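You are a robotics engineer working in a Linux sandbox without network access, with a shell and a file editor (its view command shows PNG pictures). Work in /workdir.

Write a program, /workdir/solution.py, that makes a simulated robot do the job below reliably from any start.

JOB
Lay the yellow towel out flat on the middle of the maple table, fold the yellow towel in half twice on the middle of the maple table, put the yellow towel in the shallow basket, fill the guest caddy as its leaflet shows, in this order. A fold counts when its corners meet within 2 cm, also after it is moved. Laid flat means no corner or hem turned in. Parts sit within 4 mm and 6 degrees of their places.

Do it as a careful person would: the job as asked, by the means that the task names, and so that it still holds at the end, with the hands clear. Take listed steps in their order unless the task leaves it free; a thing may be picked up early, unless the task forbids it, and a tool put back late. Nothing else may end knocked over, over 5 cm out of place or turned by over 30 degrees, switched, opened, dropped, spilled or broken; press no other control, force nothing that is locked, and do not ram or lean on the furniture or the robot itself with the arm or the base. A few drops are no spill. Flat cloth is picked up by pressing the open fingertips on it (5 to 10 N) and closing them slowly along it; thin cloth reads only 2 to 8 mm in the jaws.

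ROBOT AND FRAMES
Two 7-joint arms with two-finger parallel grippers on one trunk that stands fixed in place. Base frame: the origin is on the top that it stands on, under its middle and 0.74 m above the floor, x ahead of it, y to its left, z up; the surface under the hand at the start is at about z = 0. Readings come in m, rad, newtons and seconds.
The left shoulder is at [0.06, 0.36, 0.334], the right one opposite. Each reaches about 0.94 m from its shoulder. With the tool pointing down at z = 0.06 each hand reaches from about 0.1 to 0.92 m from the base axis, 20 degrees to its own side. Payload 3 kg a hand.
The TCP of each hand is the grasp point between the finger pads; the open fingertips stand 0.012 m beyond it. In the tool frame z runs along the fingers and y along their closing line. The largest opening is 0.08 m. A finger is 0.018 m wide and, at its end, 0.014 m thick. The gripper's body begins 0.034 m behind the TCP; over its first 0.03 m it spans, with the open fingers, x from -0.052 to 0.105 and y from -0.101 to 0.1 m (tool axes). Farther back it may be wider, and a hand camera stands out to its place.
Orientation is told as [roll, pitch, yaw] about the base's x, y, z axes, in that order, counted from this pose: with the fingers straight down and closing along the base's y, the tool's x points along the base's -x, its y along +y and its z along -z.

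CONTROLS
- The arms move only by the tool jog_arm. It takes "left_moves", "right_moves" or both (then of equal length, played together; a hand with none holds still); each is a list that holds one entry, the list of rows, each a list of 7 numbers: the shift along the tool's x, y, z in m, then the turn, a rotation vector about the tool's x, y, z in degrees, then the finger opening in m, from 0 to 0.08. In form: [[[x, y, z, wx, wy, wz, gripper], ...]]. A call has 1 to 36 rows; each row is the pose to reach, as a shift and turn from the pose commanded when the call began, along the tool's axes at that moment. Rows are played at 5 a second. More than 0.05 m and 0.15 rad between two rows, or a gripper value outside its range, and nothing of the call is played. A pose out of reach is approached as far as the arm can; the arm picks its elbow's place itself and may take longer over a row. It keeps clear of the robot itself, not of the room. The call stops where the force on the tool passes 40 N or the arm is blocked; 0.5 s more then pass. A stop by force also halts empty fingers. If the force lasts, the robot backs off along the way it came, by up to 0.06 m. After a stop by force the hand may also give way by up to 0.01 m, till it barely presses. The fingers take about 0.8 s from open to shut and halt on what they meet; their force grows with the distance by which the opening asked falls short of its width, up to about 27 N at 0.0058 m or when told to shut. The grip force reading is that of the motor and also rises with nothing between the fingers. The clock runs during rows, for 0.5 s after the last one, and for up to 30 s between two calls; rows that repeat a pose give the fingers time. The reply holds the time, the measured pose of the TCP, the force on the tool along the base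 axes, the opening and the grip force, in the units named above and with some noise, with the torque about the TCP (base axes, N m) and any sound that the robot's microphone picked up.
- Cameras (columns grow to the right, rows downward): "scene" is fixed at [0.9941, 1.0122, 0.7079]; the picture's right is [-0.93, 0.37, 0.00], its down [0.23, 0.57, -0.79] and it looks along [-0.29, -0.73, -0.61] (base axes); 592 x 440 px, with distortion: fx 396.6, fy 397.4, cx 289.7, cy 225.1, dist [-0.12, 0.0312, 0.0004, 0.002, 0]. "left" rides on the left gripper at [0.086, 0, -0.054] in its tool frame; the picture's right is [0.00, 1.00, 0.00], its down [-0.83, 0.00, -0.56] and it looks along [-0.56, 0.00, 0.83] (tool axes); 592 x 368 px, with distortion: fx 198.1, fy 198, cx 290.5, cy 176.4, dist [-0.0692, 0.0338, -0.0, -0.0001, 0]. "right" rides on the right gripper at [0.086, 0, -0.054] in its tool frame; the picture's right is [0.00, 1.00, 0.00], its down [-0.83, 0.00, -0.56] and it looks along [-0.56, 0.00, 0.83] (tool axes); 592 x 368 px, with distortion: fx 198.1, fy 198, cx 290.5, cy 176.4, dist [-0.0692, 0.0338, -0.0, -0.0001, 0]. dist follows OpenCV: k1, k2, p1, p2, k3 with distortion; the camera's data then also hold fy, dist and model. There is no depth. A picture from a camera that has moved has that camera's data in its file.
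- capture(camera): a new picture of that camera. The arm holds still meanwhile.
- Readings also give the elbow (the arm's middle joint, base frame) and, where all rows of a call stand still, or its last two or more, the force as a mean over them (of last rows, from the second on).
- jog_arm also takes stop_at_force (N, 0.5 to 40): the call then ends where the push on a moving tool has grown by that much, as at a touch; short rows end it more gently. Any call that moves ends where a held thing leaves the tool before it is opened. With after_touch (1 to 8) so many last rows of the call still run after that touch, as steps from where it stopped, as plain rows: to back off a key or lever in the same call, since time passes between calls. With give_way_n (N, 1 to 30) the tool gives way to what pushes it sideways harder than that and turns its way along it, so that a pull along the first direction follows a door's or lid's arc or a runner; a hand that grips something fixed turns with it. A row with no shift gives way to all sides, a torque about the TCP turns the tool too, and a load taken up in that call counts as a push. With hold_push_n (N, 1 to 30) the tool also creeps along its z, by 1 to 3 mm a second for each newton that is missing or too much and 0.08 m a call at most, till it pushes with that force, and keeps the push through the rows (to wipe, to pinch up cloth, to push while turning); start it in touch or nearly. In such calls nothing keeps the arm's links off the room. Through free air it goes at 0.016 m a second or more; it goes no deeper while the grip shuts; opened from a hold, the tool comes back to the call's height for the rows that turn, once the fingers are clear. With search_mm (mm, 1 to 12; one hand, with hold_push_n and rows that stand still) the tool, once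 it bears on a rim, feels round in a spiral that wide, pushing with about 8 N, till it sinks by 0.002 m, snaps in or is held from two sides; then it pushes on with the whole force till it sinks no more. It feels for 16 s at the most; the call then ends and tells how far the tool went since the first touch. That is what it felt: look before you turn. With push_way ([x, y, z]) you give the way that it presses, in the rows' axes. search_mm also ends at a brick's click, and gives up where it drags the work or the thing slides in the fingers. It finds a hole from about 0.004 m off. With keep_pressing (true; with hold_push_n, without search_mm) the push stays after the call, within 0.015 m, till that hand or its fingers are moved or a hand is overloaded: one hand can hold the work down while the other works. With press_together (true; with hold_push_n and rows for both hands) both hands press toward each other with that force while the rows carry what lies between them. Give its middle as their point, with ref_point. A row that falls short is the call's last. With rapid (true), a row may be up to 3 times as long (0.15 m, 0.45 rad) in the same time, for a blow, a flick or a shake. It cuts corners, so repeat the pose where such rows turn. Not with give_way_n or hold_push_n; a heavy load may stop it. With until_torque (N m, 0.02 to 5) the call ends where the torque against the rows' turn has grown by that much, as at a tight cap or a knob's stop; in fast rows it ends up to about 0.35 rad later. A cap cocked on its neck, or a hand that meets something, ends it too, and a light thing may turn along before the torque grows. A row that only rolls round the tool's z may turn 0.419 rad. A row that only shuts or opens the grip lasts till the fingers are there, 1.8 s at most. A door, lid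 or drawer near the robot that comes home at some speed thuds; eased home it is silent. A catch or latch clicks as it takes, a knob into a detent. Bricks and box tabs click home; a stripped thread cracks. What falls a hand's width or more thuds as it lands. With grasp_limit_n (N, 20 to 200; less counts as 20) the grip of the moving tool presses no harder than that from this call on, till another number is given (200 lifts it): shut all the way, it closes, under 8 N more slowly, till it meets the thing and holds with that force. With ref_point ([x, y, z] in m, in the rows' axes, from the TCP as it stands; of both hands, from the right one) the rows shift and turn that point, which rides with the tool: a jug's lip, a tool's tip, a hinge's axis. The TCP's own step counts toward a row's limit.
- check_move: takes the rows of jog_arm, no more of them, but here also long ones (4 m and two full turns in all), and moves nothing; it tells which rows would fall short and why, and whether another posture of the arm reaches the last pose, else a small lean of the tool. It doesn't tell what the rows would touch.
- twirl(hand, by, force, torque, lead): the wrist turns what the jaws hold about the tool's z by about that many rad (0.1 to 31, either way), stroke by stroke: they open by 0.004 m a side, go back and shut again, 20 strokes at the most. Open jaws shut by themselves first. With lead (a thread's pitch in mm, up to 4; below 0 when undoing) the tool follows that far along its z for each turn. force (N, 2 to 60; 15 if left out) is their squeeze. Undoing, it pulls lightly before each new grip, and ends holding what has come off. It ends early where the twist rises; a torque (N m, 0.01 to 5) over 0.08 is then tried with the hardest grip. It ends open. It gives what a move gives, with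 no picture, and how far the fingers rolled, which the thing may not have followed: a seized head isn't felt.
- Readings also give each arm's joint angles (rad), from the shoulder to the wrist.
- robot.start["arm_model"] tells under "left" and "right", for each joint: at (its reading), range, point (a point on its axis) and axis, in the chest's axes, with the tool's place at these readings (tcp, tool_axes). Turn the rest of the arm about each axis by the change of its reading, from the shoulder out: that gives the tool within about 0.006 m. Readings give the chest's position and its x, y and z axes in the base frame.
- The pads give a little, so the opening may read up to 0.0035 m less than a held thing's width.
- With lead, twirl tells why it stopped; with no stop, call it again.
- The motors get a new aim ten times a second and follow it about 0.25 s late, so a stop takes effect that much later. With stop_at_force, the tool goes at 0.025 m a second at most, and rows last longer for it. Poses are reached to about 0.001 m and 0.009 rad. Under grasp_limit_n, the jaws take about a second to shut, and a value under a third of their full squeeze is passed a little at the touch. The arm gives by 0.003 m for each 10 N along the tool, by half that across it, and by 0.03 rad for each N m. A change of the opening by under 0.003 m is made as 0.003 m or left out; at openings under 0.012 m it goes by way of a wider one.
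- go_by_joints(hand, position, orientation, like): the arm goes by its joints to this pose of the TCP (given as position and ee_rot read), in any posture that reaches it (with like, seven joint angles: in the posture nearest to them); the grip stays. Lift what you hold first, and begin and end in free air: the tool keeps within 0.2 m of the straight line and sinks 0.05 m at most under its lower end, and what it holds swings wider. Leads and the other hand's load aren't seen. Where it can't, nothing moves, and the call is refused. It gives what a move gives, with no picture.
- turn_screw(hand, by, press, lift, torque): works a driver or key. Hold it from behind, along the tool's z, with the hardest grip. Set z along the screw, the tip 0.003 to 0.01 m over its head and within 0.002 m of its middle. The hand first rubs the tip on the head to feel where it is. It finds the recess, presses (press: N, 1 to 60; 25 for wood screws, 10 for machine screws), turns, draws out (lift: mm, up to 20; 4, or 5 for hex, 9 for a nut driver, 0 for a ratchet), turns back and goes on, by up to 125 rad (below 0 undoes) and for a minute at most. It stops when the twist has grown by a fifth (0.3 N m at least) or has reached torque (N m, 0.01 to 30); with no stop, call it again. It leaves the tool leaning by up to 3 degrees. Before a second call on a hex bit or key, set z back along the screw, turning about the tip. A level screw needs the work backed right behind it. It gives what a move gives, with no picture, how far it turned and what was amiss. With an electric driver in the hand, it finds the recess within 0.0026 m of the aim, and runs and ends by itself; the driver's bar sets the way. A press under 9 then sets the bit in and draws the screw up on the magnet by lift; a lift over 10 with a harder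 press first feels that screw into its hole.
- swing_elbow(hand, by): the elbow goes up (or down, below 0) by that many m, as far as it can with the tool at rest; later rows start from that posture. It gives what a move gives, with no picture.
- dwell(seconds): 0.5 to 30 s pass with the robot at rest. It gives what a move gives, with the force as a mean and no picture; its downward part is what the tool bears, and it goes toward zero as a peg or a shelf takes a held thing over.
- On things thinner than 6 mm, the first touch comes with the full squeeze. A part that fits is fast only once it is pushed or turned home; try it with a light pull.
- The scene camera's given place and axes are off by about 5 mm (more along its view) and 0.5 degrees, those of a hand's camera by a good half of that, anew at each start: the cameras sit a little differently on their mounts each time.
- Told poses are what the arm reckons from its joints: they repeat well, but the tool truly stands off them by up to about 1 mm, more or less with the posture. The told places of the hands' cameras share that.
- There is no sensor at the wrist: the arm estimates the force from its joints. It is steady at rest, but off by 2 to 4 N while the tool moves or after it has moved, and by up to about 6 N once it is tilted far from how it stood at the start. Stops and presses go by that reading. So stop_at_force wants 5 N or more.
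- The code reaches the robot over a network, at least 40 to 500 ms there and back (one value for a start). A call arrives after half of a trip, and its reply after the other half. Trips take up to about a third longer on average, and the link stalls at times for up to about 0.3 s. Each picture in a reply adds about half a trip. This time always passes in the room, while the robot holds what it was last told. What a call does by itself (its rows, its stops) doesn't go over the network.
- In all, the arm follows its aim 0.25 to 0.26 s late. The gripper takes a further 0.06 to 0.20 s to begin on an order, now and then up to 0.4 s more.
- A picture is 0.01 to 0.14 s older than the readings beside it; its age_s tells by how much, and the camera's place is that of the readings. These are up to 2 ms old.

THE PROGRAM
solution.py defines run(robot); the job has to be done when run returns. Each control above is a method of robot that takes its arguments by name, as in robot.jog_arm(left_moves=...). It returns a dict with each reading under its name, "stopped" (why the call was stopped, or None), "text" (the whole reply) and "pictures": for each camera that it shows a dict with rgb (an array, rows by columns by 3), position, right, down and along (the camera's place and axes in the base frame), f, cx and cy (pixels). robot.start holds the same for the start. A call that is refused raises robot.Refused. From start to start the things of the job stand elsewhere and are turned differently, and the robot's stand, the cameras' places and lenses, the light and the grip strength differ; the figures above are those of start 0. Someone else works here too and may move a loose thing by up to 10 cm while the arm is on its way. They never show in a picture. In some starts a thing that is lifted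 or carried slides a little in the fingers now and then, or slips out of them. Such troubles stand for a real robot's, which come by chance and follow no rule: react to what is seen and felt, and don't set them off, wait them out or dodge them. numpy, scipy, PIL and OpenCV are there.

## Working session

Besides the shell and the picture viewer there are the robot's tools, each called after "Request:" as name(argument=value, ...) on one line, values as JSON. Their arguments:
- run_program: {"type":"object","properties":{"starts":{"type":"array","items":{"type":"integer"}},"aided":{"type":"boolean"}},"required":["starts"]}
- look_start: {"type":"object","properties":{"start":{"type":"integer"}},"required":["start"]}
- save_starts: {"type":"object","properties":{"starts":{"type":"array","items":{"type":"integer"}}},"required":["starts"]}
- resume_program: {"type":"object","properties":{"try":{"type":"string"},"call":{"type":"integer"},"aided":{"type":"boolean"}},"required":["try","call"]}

Start 0 reads:
time: 0.0
left_position: [0.4743, 0.2972, 0.3383]
left_ee_rot: [0.0, 0.002, -0.002]
left_contact_force: [0.0, 0.0, 0.0]
left_moment: [0.0, 0.0, 0.0]
left_grip_width: 0.08
left_finger_force: 0.1
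left_joint angles: [0.098, -0.394, 0.049, 2.466, 0.021, 1.072, 0.131]
left_elbow: [0.014, 0.3599, 0.6572]
right_position: [0.624, -0.201, 0.2937]
right_ee_rot: [0.0, 0.0, -0.002]
right_contact_force: [0.0, 0.0, 0.0]
right_moment: [0.0, 0.0, 0.0]
right_grip_width: 0.08
right_finger_force: 0.1
right_joint angles: [0.175, 0.15, 0.105, 1.981, -0.019, 1.012, 0.29]
right_elbow: [0.1849, -0.3289, 0.634]
chest position: [0.0001, 0.0, 0.334]
chest axes: [[1.0, 0.0, 0.0], [0.0, 1.0, 0.0], [0.0, 0.0, 1.0]]
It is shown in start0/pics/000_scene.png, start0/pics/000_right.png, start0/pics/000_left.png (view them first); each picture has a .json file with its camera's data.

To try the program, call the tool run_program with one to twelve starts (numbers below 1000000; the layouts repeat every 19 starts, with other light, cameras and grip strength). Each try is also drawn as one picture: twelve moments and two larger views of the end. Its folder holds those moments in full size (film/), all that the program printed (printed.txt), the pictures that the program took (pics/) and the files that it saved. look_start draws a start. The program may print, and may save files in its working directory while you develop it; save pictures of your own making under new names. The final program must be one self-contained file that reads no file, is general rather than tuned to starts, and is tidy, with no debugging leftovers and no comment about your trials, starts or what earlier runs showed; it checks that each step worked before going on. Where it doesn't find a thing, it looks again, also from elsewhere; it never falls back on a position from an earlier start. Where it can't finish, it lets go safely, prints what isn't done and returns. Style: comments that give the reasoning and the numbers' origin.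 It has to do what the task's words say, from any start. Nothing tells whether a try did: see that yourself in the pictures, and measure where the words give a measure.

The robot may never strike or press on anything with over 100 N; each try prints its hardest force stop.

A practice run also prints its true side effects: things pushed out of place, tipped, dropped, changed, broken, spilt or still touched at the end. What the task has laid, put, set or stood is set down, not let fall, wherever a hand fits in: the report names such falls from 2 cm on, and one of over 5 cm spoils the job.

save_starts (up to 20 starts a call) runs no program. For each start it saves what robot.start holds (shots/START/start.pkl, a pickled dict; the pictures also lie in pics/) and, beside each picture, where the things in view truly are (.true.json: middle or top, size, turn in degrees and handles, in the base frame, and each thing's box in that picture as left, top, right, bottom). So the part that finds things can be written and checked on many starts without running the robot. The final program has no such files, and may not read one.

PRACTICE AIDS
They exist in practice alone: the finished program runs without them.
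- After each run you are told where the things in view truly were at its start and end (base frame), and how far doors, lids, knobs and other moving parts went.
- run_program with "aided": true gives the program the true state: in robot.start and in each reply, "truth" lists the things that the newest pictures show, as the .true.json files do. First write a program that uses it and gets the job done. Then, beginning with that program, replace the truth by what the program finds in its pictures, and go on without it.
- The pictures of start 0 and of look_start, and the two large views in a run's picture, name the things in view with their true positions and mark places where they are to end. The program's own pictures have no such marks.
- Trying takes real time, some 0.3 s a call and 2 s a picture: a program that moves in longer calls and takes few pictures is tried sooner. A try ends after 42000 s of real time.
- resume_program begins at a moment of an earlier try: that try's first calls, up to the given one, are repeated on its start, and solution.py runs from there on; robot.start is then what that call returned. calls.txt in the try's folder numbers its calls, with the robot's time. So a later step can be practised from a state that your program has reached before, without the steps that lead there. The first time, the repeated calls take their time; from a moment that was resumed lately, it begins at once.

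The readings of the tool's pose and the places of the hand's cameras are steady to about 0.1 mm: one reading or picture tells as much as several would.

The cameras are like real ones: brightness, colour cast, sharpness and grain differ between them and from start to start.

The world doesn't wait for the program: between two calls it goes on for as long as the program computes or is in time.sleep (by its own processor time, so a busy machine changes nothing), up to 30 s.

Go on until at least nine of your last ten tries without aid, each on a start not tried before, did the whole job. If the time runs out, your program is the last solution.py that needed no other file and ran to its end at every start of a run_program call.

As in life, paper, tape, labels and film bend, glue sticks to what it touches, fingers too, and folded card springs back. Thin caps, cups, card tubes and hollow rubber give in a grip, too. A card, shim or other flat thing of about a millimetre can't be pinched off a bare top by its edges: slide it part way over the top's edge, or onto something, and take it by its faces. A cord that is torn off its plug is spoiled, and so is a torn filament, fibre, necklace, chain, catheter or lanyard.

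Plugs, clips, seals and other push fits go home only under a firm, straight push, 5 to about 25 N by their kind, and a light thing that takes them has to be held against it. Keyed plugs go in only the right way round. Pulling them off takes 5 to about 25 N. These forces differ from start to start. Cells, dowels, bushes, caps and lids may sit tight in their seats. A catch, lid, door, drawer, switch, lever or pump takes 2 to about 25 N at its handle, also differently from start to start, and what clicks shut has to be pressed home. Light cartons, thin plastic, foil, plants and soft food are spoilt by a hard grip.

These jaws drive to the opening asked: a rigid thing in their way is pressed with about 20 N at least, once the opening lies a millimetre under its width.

```bash
cd /workdir; ls -laR . | head -50; cat start0/pics/*.json; nproc; free -g; python3 --version
```

```text
.:
total 16
drwxr-xr-x  4 agent agent 4096 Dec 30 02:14 .
drwxr-xr-x 22 root  root  4096 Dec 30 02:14 ..
drwxr-xr-x  2 agent agent 4096 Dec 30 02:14 pics
drwxr-xr-x  3 agent agent 4096 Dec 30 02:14 start0

./pics:
total 8
drwxr-xr-x 2 agent agent 4096 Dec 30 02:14 .
drwxr-xr-x 4 agent agent 4096 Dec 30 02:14 ..

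./start0:
total 12
drwxr-xr-x 3 agent agent 4096 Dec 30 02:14 .
drwxr-xr-x 4 agent agent 4096 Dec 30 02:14 ..
drwxr-xr-x 2 agent agent 4096 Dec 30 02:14 pics

./start0/pics:
total 1060
drwxr-xr-x 2 agent agent   4096 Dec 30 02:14 .
drwxr-xr-x 3 agent agent   4096 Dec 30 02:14 ..
-rw-r--r-- 1 agent agent    269 Jan  1  1970 000_left.json
-rw-r--r-- 1 agent agent 323052 Jan  1  1970 000_left.png
-rw-r--r-- 1 agent agent    272 Jan  1  1970 000_right.json
-rw-r--r-- 1 agent agent 301727 Jan  1  1970 000_right.png
-rw-r--r-- 1 agent agent    272 Jan  1  1970 000_scene.json
-rw-r--r-- 1 agent agent 437162 Jan  1  1970 000_scene.png
{"position": [0.3881, 0.2968, 0.3926], "right": [0.0016, 1.0, 0.001], "down": [0.8277, -0.0018, 0.5611], "along": [0.5611, -0.0, -0.8278], "f": 198.1, "cx": 290.5, "cy": 176.4, "fy": 198.0, "dist": [-0.0692, 0.0338, -0.0, -0.0001, 0], "model": "radial", "age_s": 0.117}{"position": [0.538, -0.201, 0.3478], "right": [0.0017, 1.0, 0.0005], "down": [0.8272, -0.0017, 0.5618], "along": [0.5618, -0.0006, -0.8272], "f": 198.1, "cx": 290.5, "cy": 176.4, "fy": 198.0, "dist": [-0.0692, 0.0338, -0.0, -0.0001, 0], "model": "radial", "age_s": 0.133}{"position": [0.9941, 1.0122, 0.7079], "right": [-0.9298, 0.3681, 0.0], "down": [0.2264, 0.5718, -0.7885], "along": [-0.2903, -0.7332, -0.615], "f": 396.6, "cx": 289.7, "cy": 225.1, "fy": 397.4, "dist": [-0.12, 0.0312, 0.0004, 0.002, 0], "model": "radial", "age_s": 0.108}2
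               total        used        free      shared  buff/cache   available
Mem:               3           0           3           0           0           3
Swap:              0           0           0
Python 3.13.15
```

View /workdir/start0/pics/000_scene.png

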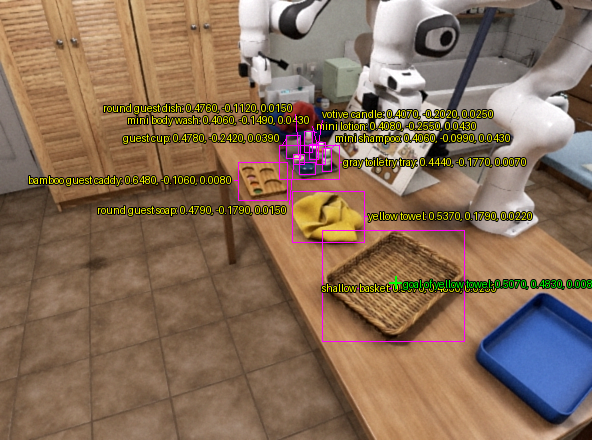

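View /workdir/start0/pics/000_right.png

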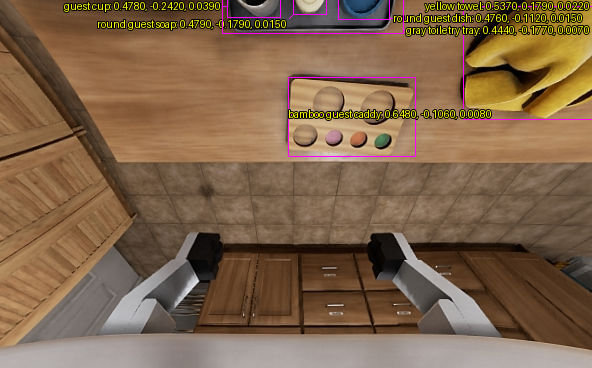

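View /workdir/start0/pics/000_left.png

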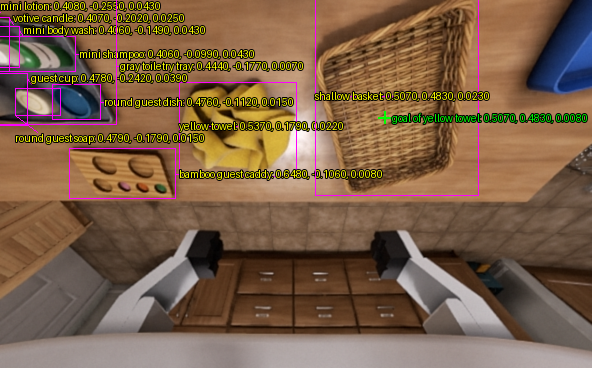

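Request:
save_starts(starts=[0,1,2,3,4,5,6,7,8,9,10,11,12,13,14,15,16,17,18])

```text
shots/0: start.pkl, pics/000_scene.true.json, pics/000_right.true.json, pics/000_left.true.json
shots/1: start.pkl, pics/000_scene.true.json, pics/000_right.true.json, pics/000_left.true.json
shots/2: start.pkl, pics/000_scene.true.json, pics/000_right.true.json, pics/000_left.true.json
shots/3: start.pkl, pics/000_scene.true.json, pics/000_right.true.json, pics/000_left.true.json
shots/4: start.pkl, pics/000_scene.true.json, pics/000_right.true.json, pics/000_left.true.json
shots/5: start.pkl, pics/000_scene.true.json, pics/000_right.true.json, pics/000_left.true.json
shots/6: start.pkl, pics/000_scene.true.json, pics/000_right.true.json, pics/000_left.true.json
shots/7: start.pkl, pics/000_scene.true.json, pics/000_right.true.json, pics/000_left.true.json
shots/8: start.pkl, pics/000_scene.true.json, pics/000_right.true.json, pics/000_left.true.json
shots/9: start.pkl, pics/000_scene.true.json, pics/000_right.true.json, pics/000_left.true.json
shots/10: start.pkl, pics/000_scene.true.json, pics/000_right.true.json, pics/000_left.true.json
shots/11: start.pkl, pics/000_scene.true.json, pics/000_right.true.json, pics/000_left.true.json
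shots/12: start.pkl, pics/000_scene.true.json, pics/000_right.true.json, pics/000_left.true.json
shots/13: start.pkl, pics/000_scene.true.json, pics/000_right.true.json, pics/000_left.true.json
shots/14: start.pkl, pics/000_scene.true.json, pics/000_right.true.json, pics/000_left.true.json
shots/15: start.pkl, pics/000_scene.true.json, pics/000_right.true.json, pics/000_left.true.json
shots/16: start.pkl, pics/000_scene.true.json, pics/000_right.true.json, pics/000_left.true.json
shots/17: start.pkl, pics/000_scene.true.json, pics/000_right.true.json, pics/000_left.true.json
shots/18: start.pkl, pics/000_scene.true.json, pics/000_right.true.json, pics/000_left.true.json
```

```bash
cd /workdir; ls -R shots | head -40; pip list 2>/dev/null
```

```text
shots:
0
1
10
11
12
13
14
15
16
17
18
2
3
4
5
6
7
8
9

shots/0:
pics
start.pkl

shots/0/pics:
000_left.json
000_left.png
000_left.true.json
000_right.json
000_right.png
000_right.true.json
000_scene.json
000_scene.png
000_scene.true.json

shots/1:
pics
start.pkl
```

```bash
cd /workdir; cat shots/0/pics/000_scene.true.json; echo; python3 -c "
import pickle
d=pickle.load(open('shots/0/start.pkl','rb'))
for k,v in d.items():
    if k!='pictures': print(k,':',v)
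print(d['pictures'].keys(), d['pictures']['left'].keys())
"; python3 -c "
import cv2,scipy,numpy,PIL; print(cv2.__version__,scipy.__version__,numpy.__version__,PIL.__version__)"; ls /usr/local/lib/python3.13/site-packages; which gcc g++ cc
```

```text
{"time_s": 0.0, "things": [{"name": "yellow towel", "centre": [0.537, 0.179, 0.022], "corners": [[0.505, 0.301, 0.01], [0.46, 0.123, 0.025], [0.605, 0.088, 0.01], [0.629, 0.239, 0.005]], "top_z": 0.071, "own_corners": [[0.521, 0.118, 0.003], [0.447, 0.237, 0.004], [0.51, 0.242, 0.041], [0.593, 0.085, 0.003]], "lies_open": 0.29, "box": [292, 191, 364, 242]}, {"name": "middle of the maple table", "top": [0.46, 0.18, 0.0], "size": [1.0, 0.56], "yaw": 90.0}, {"name": "towel basket", "top": [0.507, 0.483, 0.008], "size": [0.2, 0.27], "yaw": 110.0}, {"name": "bamboo guest caddy", "centre": [0.648, -0.106, 0.008], "size": [0.2, 0.124, 0.015], "yaw": -94.0, "tilt": 0, "foot_top_z": [0.0, 0.015], "box": [238, 162, 287, 200]}, {"name": "mini shampoo", "centre": [0.406, -0.099, 0.043], "size": [0.03, 0.03, 0.078], "yaw": 91.0, "tilt": 0, "foot_top_z": [0.004, 0.082], "box": [322, 148, 331, 171]}, {"name": "mini lotion", "centre": [0.408, -0.255, 0.043], "size": [0.03, 0.03, 0.078], "yaw": 91.0, "tilt": 0, "foot_top_z": [0.004, 0.082], "box": [304, 131, 312, 152]}, {"name": "mini body wash", "centre": [0.406, -0.149, 0.043], "size": [0.03, 0.03, 0.078], "yaw": 91.0, "tilt": 0, "foot_top_z": [0.004, 0.082], "box": [316, 142, 325, 164]}, {"name": "votive candle", "centre": [0.407, -0.202, 0.025], "size": [0.042, 0.042, 0.042], "yaw": 91.0, "tilt": 0, "foot_top_z": [0.004, 0.046], "box": [309, 144, 318, 159]}, {"name": "round guest dish", "centre": [0.476, -0.112, 0.015], "size": [0.056, 0.056, 0.022], "yaw": 91.0, "tilt": 0, "foot_top_z":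 [0.004, 0.026], "box": [299, 162, 315, 174]}, {"name": "guest cup", "centre": [0.478, -0.242, 0.039], "size": [0.05, 0.05, 0.07], "yaw": 91.0, "tilt": 0, "foot_top_z": [0.004, 0.074], "box": [286, 135, 300, 158]}, {"name": "round guest soap", "centre": [0.479, -0.179, 0.015], "size": [0.041, 0.041, 0.022], "yaw": 91.0, "tilt": 0, "foot_top_z": [0.004, 0.026], "box": [293, 154, 304, 164]}, {"name": "gray toiletry tray", "centre": [0.444, -0.177, 0.007], "size": [0.22, 0.15, 0.014], "yaw": 91.0, "tilt": 0, "foot_top_z": [0.0, 0.014], "box": [279, 145, 339, 179]}, {"name": "shallow basket", "centre": [0.507, 0.483, 0.023], "size": [0.236, 0.306, 0.046], "yaw": 110.0, "tilt": 0, "foot_top_z": [0.0, 0.046], "box": [322, 230, 464, 341]}]}
stopped : None
text : time: 0.0
left_position: [0.4743, 0.2972, 0.3383]
left_ee_rot: [0.0, 0.002, -0.002]
left_contact_force: [0.0, 0.0, 0.0]
left_moment: [0.0, 0.0, 0.0]
left_grip_width: 0.08
left_finger_force: 0.1
left_joint angles: [0.098, -0.394, 0.049, 2.466, 0.021, 1.072, 0.131]
left_elbow: [0.014, 0.3599, 0.6572]
right_position: [0.624, -0.201, 0.2937]
right_ee_rot: [0.0, 0.0, -0.002]
right_contact_force: [0.0, 0.0, 0.0]
right_moment: [0.0, 0.0, 0.0]
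right_grip_width: 0.08
right_finger_force: 0.1
right_joint angles: [0.175, 0.15, 0.105, 1.981, -0.019, 1.012, 0.29]
right_elbow: [0.1849, -0.3289, 0.634]
chest position: [0.0001, 0.0, 0.334]
chest axes: [[1.0, 0.0, 0.0], [0.0, 1.0, 0.0], [0.0, 0.0, 1.0]]
time : 0.0
left_position : [0.4743, 0.2972, 0.3383]
left_ee_rot : [0.0, 0.002, -0.002]
left_contact_force : [0.0, 0.0, 0.0]
left_moment : [0.0, 0.0, 0.0]
left_grip_width : 0.08
left_finger_force : 0.1
left_joint angles : [0.098, -0.394, 0.049, 2.466, 0.021, 1.072, 0.131]
left_elbow : [0.014, 0.3599, 0.6572]
right_position : [0.624, -0.201, 0.2937]
right_ee_rot : [0.0, 0.0, -0.002]
right_contact_force : [0.0, 0.0, 0.0]
right_moment : [0.0, 0.0, 0.0]
right_grip_width : 0.08
right_finger_force : 0.1
right_joint angles : [0.175, 0.15, 0.105, 1.981, -0.019, 1.012, 0.29]
right_elbow : [0.1849, -0.3289, 0.634]
chest position : [0.0001, 0.0, 0.334]
chest axes : [[1.0, 0.0, 0.0], [0.0, 1.0, 0.0], [0.0, 0.0, 1.0]]
arm_model : {'left': {'at': [0.09774, -0.39444, 0.04904, 2.46615, 0.02147, 1.07076, 0.13142], 'range': [[-2.86234, 2.86234], [-1.72788, 1.72788], [-2.86234, 2.86234], [0.10472, 3.03687], [-2.86234, 2.86234], [-0.57596, 3.12414], [-3.64774, 2.07694]], 'point': [[0.06, 0.36, 0.0], [0.06, 0.36, 0.0], [-0.0609, 0.3719, 0.2918], [0.0144, 0.3604, 0.3234], [0.3873, 0.3088, 0.2113], [0.3873, 0.3088, 0.2113], [0.4744, 0.2972, 0.1042]], 'axis': [[0.0, 0.0, -1.0], [0.0976, 0.9952, 0.0], [0.3825, -0.0375, -0.9232], [0.1426, 0.9896, 0.0188], [-0.8693, 0.1161, 0.4804], [0.1324, 0.9912, 0.0], [0.0011, -0.0002, 1.0]], 'slides': [False, False, False, False, False, False, False], 'tcp': [0.4743, 0.2972, 0.0042], 'tool_axes': [[-1.0, 0.0014, 0.0011], [0.0014, 1.0, 0.0002], [-0.0011, 0.0002, -1.0]]}, 'right': {'at': [0.17488, 0.14975, 0.10437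, 1.9806, -0.01868, 1.01229, 0.28955], 'range': [[-2.86234, 2.86234], [-1.72788, 1.72788], [-2.86234, 2.86234], [0.10472, 3.03687], [-2.86234, 2.86234], [-0.57596, 3.12414], [-3.64774, 2.07694]], 'point': [[0.06, -0.36, 0.0], [0.06, -0.36, 0.0], [0.1064, -0.3518, 0.3125], [0.1848, -0.3292, 0.3003], [0.5394, -0.2258, 0.1667], [0.5394, -0.2258, 0.1667], [0.6238, -0.2009, 0.0597]], 'axis': [[0.0, 0.0, 1.0], [-0.174, 0.9847, 0.0], [0.1469, 0.0259, 0.9888], [-0.2745, 0.9615, 0.0155], [0.8131, 0.2407, -0.53], [-0.284, 0.9588, -0.0003], [0.0, -0.0003, -1.0]], 'slides': [False, False, False, False, False, False, False], 'tcp': [0.6238, -0.2009, -0.0403], 'tool_axes': [[-1.0, 0.0015, 0.0], [0.0015, 1.0, -0.0003], [0.0, -0.0003, -1.0]]}}
dict_keys(['scene', 'right', 'left']) dict_keys(['position', 'right', 'down', 'along', 'f', 'cx', 'cy', 'fy', 'dist', 'model', 'age_s', 'rgb'])
which: no gcc in (/usr/local/sbin:/usr/local/bin:/usr/sbin:/usr/bin:/sbin:/bin)
which: no g++ in (/usr/local/sbin:/usr/local/bin:/usr/sbin:/usr/bin:/sbin:/bin)
which: no cc in (/usr/local/sbin:/usr/local/bin:/usr/sbin:/usr/bin:/sbin:/bin)
```

```bash
cd /workdir; mkdir -p v; python3 -c "
import cv2,numpy as np
for part,ss in enumerate([range(0,6),range(6,12),range(12,19)]):
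    ims=[cv2.imread(f'shots/{s}/pics/000_scene.png') for s in ss]
    print([i.shape for i in ims])
    ims=[cv2.resize(i,(592,440)) for i in ims]
    while len(ims)%3: ims.append(ims[0]*0)
    cv2.imwrite(f'v/scenes{part}.png',np.vstack([np.hstack(ims[i:i+3]) for i in range(0,len(ims),3)]))
"
python3 -c "
import json,pickle
for s in range(19):
    d=pickle.load(open(f'shots/{s}/start.pkl','rb'))
    print('==',s,d['left_position'],d['right_position'],d['pictures']['scene']['position'],d['chest position'])
    seen={}
    for c in ['scene','left','right']:
        for t in json.load(open(f'shots/{s}/pics/000_{c}.true.json'))['things']: seen[t['name']]=t
    for n,t in seen.items():
        print('   ',n,t.get('centre',t.get('top')),t.get('size'),t.get('yaw'),t.get('lies_open',''),t.get('top_z',''))
"
```

```text
[(440, 592, 3), (440, 592, 3), (440, 592, 3), (440, 592, 3), (440, 592, 3), (440, 592, 3)]
[(440, 592, 3), (440, 592, 3), (440, 592, 3), (440, 592, 3), (440, 592, 3), (440, 592, 3)]
[(440, 592, 3), (440, 592, 3), (440, 592, 3), (440, 592, 3), (440, 592, 3), (440, 592, 3), (440, 592, 3)]
== 0 [0.4743, 0.2972, 0.3383] [0.624, -0.201, 0.2937] [0.9941 1.0122 0.7079] [0.0001, 0.0, 0.334]
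    yellow towel [0.537, 0.179, 0.022] None None 0.29 0.071
    middle of the maple table [0.46, 0.18, 0.0] [1.0, 0.56] 90.0  
    towel basket [0.507, 0.483, 0.008] [0.2, 0.27] 110.0  
    bamboo guest caddy [0.648, -0.106, 0.008] [0.2, 0.124, 0.015] -94.0  
    mini shampoo [0.406, -0.099, 0.043] [0.03, 0.03, 0.078] 91.0  
    mini lotion [0.408, -0.255, 0.043] [0.03, 0.03, 0.078] 91.0  
    mini body wash [0.406, -0.149, 0.043] [0.03, 0.03, 0.078] 91.0  
    votive candle [0.407, -0.202, 0.025] [0.042, 0.042, 0.042] 91.0  
    round guest dish [0.476, -0.112, 0.015] [0.056, 0.056, 0.022] 91.0  
    guest cup [0.478, -0.242, 0.039] [0.05, 0.05, 0.07] 91.0  
    round guest soap [0.479, -0.179, 0.015] [0.041, 0.041, 0.022] 91.0  
    gray toiletry tray [0.444, -0.177, 0.007] [0.22, 0.15, 0.014] 91.0  
    shallow basket [0.507, 0.483, 0.023] [0.236, 0.306, 0.046] 110.0  
== 1 [0.5393, 0.4011, 0.2522] [0.6639, -0.1396, 0.3398] [1.1596 0.7581 0.9306] [-0.0, 0.0001, 0.3338]
    yellow towel [0.537, 0.279, 0.022] None None 0.29 0.071
    middle of the maple table [0.46, 0.28, 0.0] [1.0, 0.56] 90.0  
    towel basket [0.512, 0.521, 0.008] [0.2, 0.27] 81.0  
    bamboo guest caddy [0.651, 0.011, 0.008] [0.2, 0.124, 0.015] 82.0  
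    mini shampoo [0.433, -0.015, 0.043] [0.03, 0.03, 0.078] 78.0  
    mini lotion [0.401, -0.168, 0.043] [0.03, 0.03, 0.078] 78.0  
    mini body wash [0.423, -0.064, 0.043] [0.03, 0.03, 0.078] 78.0  
    votive candle [0.412, -0.116, 0.025] [0.042, 0.042, 0.042] 78.0  
    round guest dish [0.498, -0.043, 0.015] [0.056, 0.056, 0.022] 78.0  
    guest cup [0.472, -0.17, 0.039] [0.05, 0.05, 0.07] 78.0  
    round guest soap [0.487, -0.109, 0.015] [0.041, 0.041, 0.022] 78.0  
    shallow basket [0.512, 0.521, 0.023] [0.236, 0.306, 0.046] 81.0  
    gray toiletry tray [0.453, -0.099, 0.007] [0.22, 0.15, 0.014] 78.0  
== 2 [0.5579, 0.406, 0.2447] [0.54, -0.0217, 0.2704] [1.2838 1.5382 1.2538] [0.0002, 0.0001, 0.3342]
    yellow towel [0.537, 0.279, 0.022] None None 0.29 0.071
    middle of the maple table [0.46, 0.28, 0.0] [1.0, 0.56] 90.0  
    towel basket [0.494, 0.623, 0.008] [0.2, 0.27] 108.0  
    bamboo guest caddy [0.632, -0.13, 0.008] [0.2, 0.124, 0.015] -99.0  
    mini shampoo [0.415, 0.006, 0.043] [0.03, 0.03, 0.078] 90.0  
    mini lotion [0.415, -0.15, 0.043] [0.03, 0.03, 0.078] 90.0  
    mini body wash [0.415, -0.044, 0.043] [0.03, 0.03, 0.078] 90.0  
    votive candle [0.415, -0.097, 0.025] [0.042, 0.042, 0.042] 90.0  
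    round guest dish [0.485, -0.008, 0.015] [0.056, 0.056, 0.022] 90.0  
    guest cup [0.485, -0.138, 0.039] [0.05, 0.05, 0.07] 90.0  
    round guest soap [0.487, -0.075, 0.015] [0.041, 0.041, 0.022] 90.0  
    gray toiletry tray [0.452, -0.072, 0.007] [0.22, 0.15, 0.014] 90.0  
    shallow basket [0.494, 0.623, 0.023] [0.236, 0.306, 0.046] 108.0  
    guest caddy leaflet [0.216, 0.035, 0.133] [0.42, 0.193, 0.265] 98.0  
== 3 [0.5268, 0.2744, 0.3135] [0.5354, -0.1643, 0.2677] [1.0323 0.9678 0.7297] [-0.0002, -0.0, 0.334]
    yellow towel [0.537, 0.179, 0.022] None None 0.29 0.071
    middle of the maple table [0.46, 0.18, 0.0] [1.0, 0.56] 90.0  
    towel basket [0.534, 0.545, 0.008] [0.2, 0.27] 103.0  
    bamboo guest caddy [0.636, -0.131, 0.008] [0.2, 0.124, 0.015] -83.0  
    mini shampoo [0.419, -0.094, 0.043] [0.03, 0.03, 0.078] 93.0  
    mini lotion [0.427, -0.25, 0.043] [0.03, 0.03, 0.078] 93.0  
    mini body wash [0.422, -0.144, 0.043] [0.03, 0.03, 0.078] 93.0  
    votive candle [0.425, -0.197, 0.025] [0.042, 0.042, 0.042] 93.0  
    round guest dish [0.49, -0.105, 0.015] [0.056, 0.056, 0.022] 93.0  
    guest cup [0.497, -0.235, 0.039] [0.05, 0.05, 0.07] 93.0  
    round guest soap [0.495, -0.172, 0.015] [0.041, 0.041, 0.022] 93.0  
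    gray toiletry tray [0.46, -0.17, 0.007] [0.22, 0.15, 0.014] 93.0  
    guest caddy leaflet [0.198, -0.076, 0.133] [0.42, 0.193, 0.265] 98.0  
    shallow basket [0.534, 0.545, 0.023] [0.236, 0.306, 0.046] 103.0  
    red t-shirt [0.347, -0.461, 0.036] None None 0.2 0.115
    small wash tub [0.35, -0.452, 0.023] [0.225, 0.27, 0.045] 90.0  
== 4 [0.5419, 0.3503, 0.2866] [0.6555, -0.0858, 0.2628] [ 1.519  -1.0514  1.0404] [0.0001, -0.0001, 0.334]
    yellow towel [0.537, 0.229, 0.022] None None 0.29 0.071
    middle of the maple table [0.46, 0.23, 0.0] [1.0, 0.56] 90.0  
    towel basket [0.522, 0.573, 0.008] [0.2, 0.27] 80.0  
    bamboo guest caddy [0.633, -0.095, 0.008] [0.2, 0.124, 0.015] 95.0  
    mini shampoo [0.404, -0.067, 0.043] [0.03, 0.03, 0.078] 96.0  
    mini lotion [0.421, -0.222, 0.043] [0.03, 0.03, 0.078] 96.0  
    mini body wash [0.41, -0.117, 0.043] [0.03, 0.03, 0.078] 96.0  
    votive candle [0.415, -0.169, 0.025] [0.042, 0.042, 0.042] 96.0  
    round guest dish [0.475, -0.073, 0.015] [0.056, 0.056, 0.022] 96.0  
    guest cup [0.49, -0.202, 0.039] [0.05, 0.05, 0.07] 96.0  
    round guest soap [0.485, -0.14, 0.015] [0.041, 0.041, 0.022] 96.0  
    gray toiletry tray [0.45, -0.14, 0.007] [0.22, 0.15, 0.014] 96.0  
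    shallow basket [0.522, 0.573, 0.023] [0.236, 0.306, 0.046] 80.0  
== 5 [0.5235, 0.4211, 0.2456] [0.5356, -0.0618, 0.309] [ 1.2717 -0.6888  0.8643] [-0.0, -0.0001, 0.3341]
    yellow towel [0.537, 0.329, 0.022] None None 0.29 0.071
    middle of the maple table [0.46, 0.33, 0.0] [1.0, 0.56] 90.0  
    towel basket [0.484, 0.58, 0.008] [0.2, 0.27] 95.0  
    bamboo guest caddy [0.635, 0.047, 0.008] [0.2, 0.124, 0.015] -103.0  
    mini shampoo [0.402, 0.048, 0.043] [0.03, 0.03, 0.078] 95.0  
    mini lotion [0.414, -0.107, 0.043] [0.03, 0.03, 0.078] 95.0  
    mini body wash [0.406, -0.002, 0.043] [0.03, 0.03, 0.078] 95.0  
    votive candle [0.41, -0.055, 0.025] [0.042, 0.042, 0.042] 95.0  
    round guest dish [0.473, 0.04, 0.015] [0.056, 0.056, 0.022] 95.0  
    guest cup [0.483, -0.09, 0.039] [0.05, 0.05, 0.07] 95.0  
    round guest soap [0.48, -0.027, 0.015] [0.041, 0.041, 0.022] 95.0  
    shallow basket [0.484, 0.58, 0.023] [0.236, 0.306, 0.046] 95.0  
    gray toiletry tray [0.445, -0.027, 0.007] [0.22, 0.15, 0.014] 95.0  
    red t-shirt [0.347, -0.311, 0.036] None None 0.2 0.115
    guest caddy leaflet [0.198, 0.057, 0.133] [0.42, 0.193, 0.265] 85.0  
    small wash tub [0.35, -0.302, 0.023] [0.225, 0.27, 0.045] 90.0  
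== 6 [0.5466, 0.1255, 0.3245] [0.485, -0.3056, 0.3081] [ 0.9373 -0.7067  0.8093] [-0.0001, 0.0001, 0.334]
    yellow towel [0.537, 0.079, 0.022] None None 0.29 0.071
    middle of the maple table [0.46, 0.08, 0.0] [1.0, 0.56] 90.0  
    towel basket [0.529, 0.389, 0.008] [0.2, 0.27] 107.0  
    bamboo guest caddy [0.64, -0.317, 0.008] [0.2, 0.124, 0.015] -95.0  
    mini shampoo [0.408, -0.192, 0.043] [0.03, 0.03, 0.078] 90.0  
    mini lotion [0.408, -0.348, 0.043] [0.03, 0.03, 0.078] 90.0  
    mini body wash [0.408, -0.242, 0.043] [0.03, 0.03, 0.078] 90.0  
    votive candle [0.408, -0.295, 0.025] [0.042, 0.042, 0.042] 90.0  
    round guest dish [0.478, -0.206, 0.015] [0.056, 0.056, 0.022] 90.0  
    guest cup [0.478, -0.336, 0.039] [0.05, 0.05, 0.07] 90.0  
    round guest soap [0.48, -0.273, 0.015] [0.041, 0.041, 0.022] 90.0  
    gray toiletry tray [0.445, -0.27, 0.007] [0.22, 0.15, 0.014] 90.0  
    guest caddy leaflet [0.247, -0.148, 0.133] [0.42, 0.193, 0.265] 87.0  
    red t-shirt [0.347, -0.561, 0.036] None None 0.2 0.115
    shallow basket [0.529, 0.389, 0.023] [0.236, 0.306, 0.046] 107.0  
    small wash tub [0.35, -0.552, 0.023] [0.225, 0.27, 0.045] 90.0  
== 7 [0.5309, 0.2415, 0.278] [0.6261, -0.1258, 0.3422] [ 1.0783 -0.6847  1.1747] [0.0001, 0.0, 0.3342]
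    yellow towel [0.537, 0.179, 0.022] None None 0.29 0.071
    middle of the maple table [0.46, 0.18, 0.0] [1.0, 0.56] 90.0  
    towel basket [0.478, 0.44, 0.008] [0.2, 0.27] 95.0  
    bamboo guest caddy [0.606, -0.073, 0.008] [0.2, 0.124, 0.015] 88.0  
    mini shampoo [0.408, -0.092, 0.043] [0.03, 0.03, 0.078] 90.0  
    mini lotion [0.408, -0.248, 0.043] [0.03, 0.03, 0.078] 90.0  
    mini body wash [0.408, -0.142, 0.043] [0.03, 0.03, 0.078] 90.0  
    votive candle [0.408, -0.195, 0.025] [0.042, 0.042, 0.042] 90.0  
    round guest dish [0.478, -0.106, 0.015] [0.056, 0.056, 0.022] 90.0  
    guest cup [0.478, -0.236, 0.039] [0.05, 0.05, 0.07] 90.0  
    round guest soap [0.48, -0.173, 0.015] [0.041, 0.041, 0.022] 90.0  
    shallow basket [0.478, 0.44, 0.023] [0.236, 0.306, 0.046] 95.0  
    gray toiletry tray [0.445, -0.17, 0.007] [0.22, 0.15, 0.014] 90.0  
== 8 [0.6095, 0.2974, 0.2855] [0.4874, -0.1796, 0.2569] [ 1.2016 -0.3619  0.8549] [0.0001, 0.0, 0.3339]
    yellow towel [0.537, 0.179, 0.022] None None 0.29 0.073
    middle of the maple table [0.46, 0.18, 0.0] [1.0, 0.56] 90.0  
    towel basket [0.499, 0.412, 0.008] [0.2, 0.27] 100.0  
    bamboo guest caddy [0.655, -0.199, 0.008] [0.2, 0.124, 0.015] -104.0  
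    mini shampoo [0.421, -0.107, 0.043] [0.03, 0.03, 0.078] 82.0  
    mini lotion [0.4, -0.261, 0.043] [0.03, 0.03, 0.078] 82.0  
    mini body wash [0.414, -0.156, 0.043] [0.03, 0.03, 0.078] 82.0  
    votive candle [0.407, -0.209, 0.025] [0.042, 0.042, 0.042] 82.0  
    round guest dish [0.488, -0.13, 0.015] [0.056, 0.056, 0.022] 82.0  
    guest cup [0.471, -0.259, 0.039] [0.05, 0.05, 0.07] 82.0  
    round guest soap [0.481, -0.196, 0.015] [0.041, 0.041, 0.022] 82.0  
    gray toiletry tray [0.447, -0.189, 0.007] [0.22, 0.15, 0.014] 82.0  
    shallow basket [0.499, 0.412, 0.023] [0.236, 0.306, 0.046] 100.0  
    guest caddy leaflet [0.211, -0.046, 0.133] [0.42, 0.193, 0.265] 97.0  
    red t-shirt [0.347, -0.461, 0.036] None None 0.2 0.115
    small wash tub [0.35, -0.452, 0.023] [0.225, 0.27, 0.045] 90.0  
== 9 [0.5165, 0.4707, 0.2742] [0.5842, -0.0515, 0.3347] [ 1.3042 -0.6411  0.8903] [0.0001, 0.0001, 0.334]
    yellow towel [0.537, 0.329, 0.022] None None 0.29 0.071
    middle of the maple table [0.46, 0.33, 0.0] [1.0, 0.56] 90.0  
    towel basket [0.531, 0.569, 0.008] [0.2, 0.27] 88.0  
    bamboo guest caddy [0.631, -0.008, 0.008] [0.2, 0.124, 0.015] 100.0  
    mini shampoo [0.405, 0.054, 0.043] [0.03, 0.03, 0.078] 95.0  
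    mini lotion [0.418, -0.101, 0.043] [0.03, 0.03, 0.078] 95.0  
    mini body wash [0.409, 0.005, 0.043] [0.03, 0.03, 0.078] 95.0  
    votive candle [0.414, -0.048, 0.025] [0.042, 0.042, 0.042] 95.0  
    round guest dish [0.476, 0.047, 0.015] [0.056, 0.056, 0.022] 95.0  
    guest cup [0.487, -0.083, 0.039] [0.05, 0.05, 0.07] 95.0  
    round guest soap [0.484, -0.02, 0.015] [0.041, 0.041, 0.022] 95.0  
    shallow basket [0.531, 0.569, 0.023] [0.236, 0.306, 0.046] 88.0  
    gray toiletry tray [0.448, -0.02, 0.007] [0.22, 0.15, 0.014] 95.0  
== 10 [0.474, 0.3662, 0.2927] [0.5157, -0.0569, 0.334] [ 1.1702 -0.6501  1.0754] [-0.0, 0.0, 0.334]
    yellow towel [0.537, 0.279, 0.022] None None 0.29 0.071
    middle of the maple table [0.46, 0.28, 0.0] [1.0, 0.56] 90.0  
    towel basket [0.548, 0.574, 0.008] [0.2, 0.27] 87.0  
    bamboo guest caddy [0.648, -0.005, 0.008] [0.2, 0.124, 0.015] -79.0  
    mini shampoo [0.437, -0.004, 0.043] [0.03, 0.03, 0.078] 78.0  
    mini lotion [0.406, -0.156, 0.043] [0.03, 0.03, 0.078] 78.0  
    mini body wash [0.427, -0.053, 0.043] [0.03, 0.03, 0.078] 78.0  
    votive candle [0.417, -0.105, 0.025] [0.042, 0.042, 0.042] 78.0  
    round guest dish [0.503, -0.031, 0.015] [0.056, 0.056, 0.022] 78.0  
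    guest cup [0.477, -0.159, 0.039] [0.05, 0.05, 0.07] 78.0  
    round guest soap [0.492, -0.097, 0.015] [0.041, 0.041, 0.022] 78.0  
    gray toiletry tray [0.458, -0.087, 0.007] [0.22, 0.15, 0.014] 78.0  
    shallow basket [0.548, 0.574, 0.023] [0.236, 0.306, 0.046] 87.0  
    guest caddy leaflet [0.226, 0.007, 0.133] [0.42, 0.193, 0.265] 93.0  
== 11 [0.5295, 0.3635, 0.281] [0.6925, -0.0886, 0.248] [ 0.8342 -0.435   0.9394] [-0.0, 0.0001, 0.334]
    yellow towel [0.537, 0.279, 0.022] None None 0.29 0.071
    middle of the maple table [0.46, 0.28, 0.0] [1.0, 0.56] 90.0  
    towel basket [0.489, 0.637, 0.008] [0.2, 0.27] 93.0  
    bamboo guest caddy [0.644, -0.125, 0.008] [0.2, 0.124, 0.015] 87.0  
    mini shampoo [0.403, -0.013, 0.043] [0.03, 0.03, 0.078] 95.0  
    mini lotion [0.418, -0.168, 0.043] [0.03, 0.03, 0.078] 95.0  
    mini body wash [0.408, -0.062, 0.043] [0.03, 0.03, 0.078] 95.0  
    votive candle [0.413, -0.115, 0.025] [0.042, 0.042, 0.042] 95.0  
    round guest dish [0.474, -0.02, 0.015] [0.056, 0.056, 0.022] 95.0  
    guest cup [0.486, -0.149, 0.039] [0.05, 0.05, 0.07] 95.0  
    round guest soap [0.482, -0.086, 0.015] [0.041, 0.041, 0.022] 95.0  
    gray toiletry tray [0.447, -0.087, 0.007] [0.22, 0.15, 0.014] 95.0  
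    shallow basket [0.489, 0.637, 0.023] [0.236, 0.306, 0.046] 93.0  
== 12 [0.5682, 0.3172, 0.33] [0.6095, -0.2187, 0.3422] [ 0.8405 -0.6675  0.7695] [0.0, -0.0001, 0.334]
    yellow towel [0.537, 0.179, 0.022] None None 0.29 0.071
    middle of the maple table [0.46, 0.18, 0.0] [1.0, 0.56] 90.0  
    towel basket [0.524, 0.508, 0.008] [0.2, 0.27] 95.0  
    bamboo guest caddy [0.611, -0.205, 0.008] [0.2, 0.124, 0.015] -86.0  
    mini shampoo [0.402, -0.098, 0.043] [0.03, 0.03, 0.078] 90.0  
    mini lotion [0.4, -0.254, 0.043] [0.03, 0.03, 0.078] 90.0  
    mini body wash [0.401, -0.148, 0.043] [0.03, 0.03, 0.078] 90.0  
    votive candle [0.401, -0.201, 0.025] [0.042, 0.042, 0.042] 90.0  
    round guest dish [0.471, -0.113, 0.015] [0.056, 0.056, 0.022] 90.0  
    guest cup [0.47, -0.243, 0.039] [0.05, 0.05, 0.07] 90.0  
    round guest soap [0.473, -0.18, 0.015] [0.041, 0.041, 0.022] 90.0  
    shallow basket [0.524, 0.508, 0.023] [0.236, 0.306, 0.046] 95.0  
    gray toiletry tray [0.438, -0.176, 0.007] [0.22, 0.15, 0.014] 90.0  
== 13 [0.519, 0.2676, 0.2866] [0.6075, -0.2474, 0.2969] [ 1.0598 -0.6908  0.549 ] [-0.0001, 0.0001, 0.3341]
    yellow towel [0.537, 0.179, 0.022] None None 0.29 0.071
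    middle of the maple table [0.46, 0.18, 0.0] [1.0, 0.56] 90.0  
    towel basket [0.546, 0.413, 0.008] [0.2, 0.27] 87.0  
    bamboo guest caddy [0.634, -0.148, 0.008] [0.2, 0.124, 0.015] 111.0  
    mini shampoo [0.408, -0.092, 0.043] [0.03, 0.03, 0.078] 90.0  
    mini lotion [0.408, -0.248, 0.043] [0.03, 0.03, 0.078] 90.0  
    mini body wash [0.408, -0.142, 0.043] [0.03, 0.03, 0.078] 90.0  
    votive candle [0.408, -0.195, 0.025] [0.042, 0.042, 0.042] 90.0  
    round guest dish [0.478, -0.106, 0.015] [0.056, 0.056, 0.022] 90.0  
    guest cup [0.478, -0.236, 0.039] [0.05, 0.05, 0.07] 90.0  
    round guest soap [0.48, -0.173, 0.015] [0.041, 0.041, 0.022] 90.0  
    shallow basket [0.546, 0.413, 0.023] [0.236, 0.306, 0.046] 87.0  
    gray toiletry tray [0.445, -0.17, 0.007] [0.22, 0.15, 0.014] 90.0  
    red t-shirt [0.347, -0.461, 0.036] None None 0.2 0.115
    small wash tub [0.35, -0.452, 0.023] [0.225, 0.27, 0.045] 90.0  
== 14 [0.5509, 0.3845, 0.2382] [0.5989, -0.0836, 0.2723] [ 0.8208 -0.8264  1.044 ] [0.0, -0.0, 0.3339]
    yellow towel [0.537, 0.279, 0.022] None None 0.29 0.071
    middle of the maple table [0.46, 0.28, 0.0] [1.0, 0.56] 90.0  
    towel basket [0.479, 0.561, 0.008] [0.2, 0.27] 94.0  
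    bamboo guest caddy [0.636, -0.047, 0.008] [0.2, 0.124, 0.015] 105.0  
    mini shampoo [0.41, -0.015, 0.043] [0.03, 0.03, 0.078] 93.0  
    mini lotion [0.419, -0.171, 0.043] [0.03, 0.03, 0.078] 93.0  
    mini body wash [0.413, -0.065, 0.043] [0.03, 0.03, 0.078] 93.0  
    votive candle [0.416, -0.118, 0.025] [0.042, 0.042, 0.042] 93.0  
    round guest dish [0.481, -0.025, 0.015] [0.056, 0.056, 0.022] 93.0  
    guest cup [0.488, -0.155, 0.039] [0.05, 0.05, 0.07] 93.0  
    round guest soap [0.486, -0.092, 0.015] [0.041, 0.041, 0.022] 93.0  
    shallow basket [0.479, 0.561, 0.023] [0.236, 0.306, 0.046] 94.0  
    gray toiletry tray [0.451, -0.091, 0.007] [0.22, 0.15, 0.014] 93.0  
    red t-shirt [0.347, -0.361, 0.036] None None 0.2 0.115
    guest caddy leaflet [0.192, 0.005, 0.133] [0.42, 0.193, 0.265] 88.0  
== 15 [0.5192, -0.0266, 0.2407] [0.4882, -0.4614, 0.2763] [ 0.9472 -0.6767  1.0201] [0.0002, 0.0, 0.3341]
    yellow towel [0.537, -0.121, 0.022] None None 0.29 0.071
    middle of the maple table [0.46, -0.12, 0.0] [1.0, 0.56] 90.0  
    towel basket [0.512, 0.164, 0.008] [0.2, 0.27] 80.0  
    bamboo guest caddy [0.65, -0.441, 0.008] [0.2, 0.124, 0.015] 85.0  
    mini shampoo [0.408, -0.402, 0.043] [0.03, 0.03, 0.078] 99.0  
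    mini lotion [0.431, -0.556, 0.043] [0.03, 0.03, 0.078] 99.0  
    mini body wash [0.415, -0.451, 0.043] [0.03, 0.03, 0.078] 99.0  
    votive candle [0.423, -0.504, 0.025] [0.042, 0.042, 0.042] 99.0  
    round guest dish [0.479, -0.405, 0.015] [0.056, 0.056, 0.022] 99.0  
    guest cup [0.499, -0.534, 0.039] [0.05, 0.05, 0.07] 99.0  
    round guest soap [0.491, -0.471, 0.015] [0.041, 0.041, 0.022] 99.0  
    gray toiletry tray [0.456, -0.473, 0.007] [0.22, 0.15, 0.014] 99.0  
    shallow basket [0.512, 0.164, 0.023] [0.236, 0.306, 0.046] 80.0  
    guest caddy leaflet [0.235, -0.405, 0.133] [0.42, 0.193, 0.265] 89.0  
    red t-shirt [0.347, -0.761, 0.036] None None 0.2 0.115
    small wash tub [0.35, -0.752, 0.023] [0.225, 0.27, 0.045] 90.0  
== 16 [0.47, 0.3179, 0.2865] [0.6399, -0.0322, 0.2913] [1.0626 1.0373 0.7464] [-0.0001, 0.0001, 0.334]
    yellow towel [0.537, 0.279, 0.022] None None 0.29 0.071
    middle of the maple table [0.46, 0.28, 0.0] [1.0, 0.56] 90.0  
    towel basket [0.525, 0.553, 0.008] [0.2, 0.27] 65.0  
    bamboo guest caddy [0.637, -0.123, 0.008] [0.2, 0.124, 0.015] -179.0  
    mini shampoo [0.408, 0.008, 0.043] [0.03, 0.03, 0.078] 90.0  
    mini lotion [0.408, -0.148, 0.043] [0.03, 0.03, 0.078] 90.0  
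    mini body wash [0.408, -0.042, 0.043] [0.03, 0.03, 0.078] 90.0  
    votive candle [0.408, -0.095, 0.025] [0.042, 0.042, 0.042] 90.0  
    round guest dish [0.478, -0.006, 0.015] [0.056, 0.056, 0.022] 90.0  
    guest cup [0.478, -0.136, 0.039] [0.05, 0.05, 0.07] 90.0  
    round guest soap [0.48, -0.073, 0.015] [0.041, 0.041, 0.022] 90.0  
    gray toiletry tray [0.445, -0.07, 0.007] [0.22, 0.15, 0.014] 90.0  
    shallow basket [0.525, 0.553, 0.023] [0.236, 0.306, 0.046] 65.0  
    guest caddy leaflet [0.205, 0.037, 0.133] [0.42, 0.193, 0.265] 93.0  
== 17 [0.4889, 0.3161, 0.2562] [0.637, -0.2408, 0.2991] [1.0564 1.0872 0.4554] [0.0001, 0.0001, 0.334]
    yellow towel [0.536, 0.177, 0.024] None None 0.27 0.073
    middle of the maple table [0.46, 0.18, 0.0] [1.0, 0.56] 90.0  
    towel basket [0.504, 0.428, 0.008] [0.2, 0.27] 61.0  
    bamboo guest caddy [0.637, -0.166, 0.008] [0.2, 0.124, 0.015] 92.0  
    mini shampoo [0.422, -0.095, 0.043] [0.03, 0.03, 0.078] 88.0  
    mini lotion [0.417, -0.251, 0.043] [0.03, 0.03, 0.078] 88.0  
    mini body wash [0.421, -0.145, 0.043] [0.03, 0.03, 0.078] 88.0  
    votive candle [0.419, -0.198, 0.025] [0.042, 0.042, 0.042] 88.0  
    round guest dish [0.492, -0.111, 0.015] [0.056, 0.056, 0.022] 88.0  
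    guest cup [0.487, -0.241, 0.039] [0.05, 0.05, 0.07] 88.0  
    round guest soap [0.491, -0.178, 0.015] [0.041, 0.041, 0.022] 88.0  
    shallow basket [0.504, 0.428, 0.023] [0.236, 0.306, 0.046] 61.0  
    gray toiletry tray [0.457, -0.174, 0.007] [0.22, 0.15, 0.014] 88.0  
    red t-shirt [0.347, -0.461, 0.036] None None 0.2 0.115
== 18 [0.5841, 0.3319, 0.2524] [0.6686, -0.203, 0.3152] [ 1.0559 -0.9227  0.9252] [0.0001, -0.0, 0.334]
    yellow towel [0.537, 0.179, 0.022] None None 0.29 0.071
    middle of the maple table [0.46, 0.18, 0.0] [1.0, 0.56] 90.0  
    towel basket [0.511, 0.521, 0.008] [0.2, 0.27] 78.0  
    bamboo guest caddy [0.628, -0.178, 0.008] [0.2, 0.124, 0.015] -102.0  
    mini shampoo [0.408, -0.092, 0.043] [0.03, 0.03, 0.078] 90.0  
    mini lotion [0.408, -0.248, 0.043] [0.03, 0.03, 0.078] 90.0  
    mini body wash [0.408, -0.142, 0.043] [0.03, 0.03, 0.078] 90.0  
    votive candle [0.408, -0.195, 0.025] [0.042, 0.042, 0.042] 90.0  
    round guest dish [0.478, -0.106, 0.015] [0.056, 0.056, 0.022] 90.0  
    guest cup [0.478, -0.236, 0.039] [0.05, 0.05, 0.07] 90.0  
    round guest soap [0.48, -0.173, 0.015] [0.041, 0.041, 0.022] 90.0  
    shallow basket [0.511, 0.521, 0.023] [0.236, 0.306, 0.046] 78.0  
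    gray toiletry tray [0.445, -0.17, 0.007] [0.22, 0.15, 0.014] 90.0  
```

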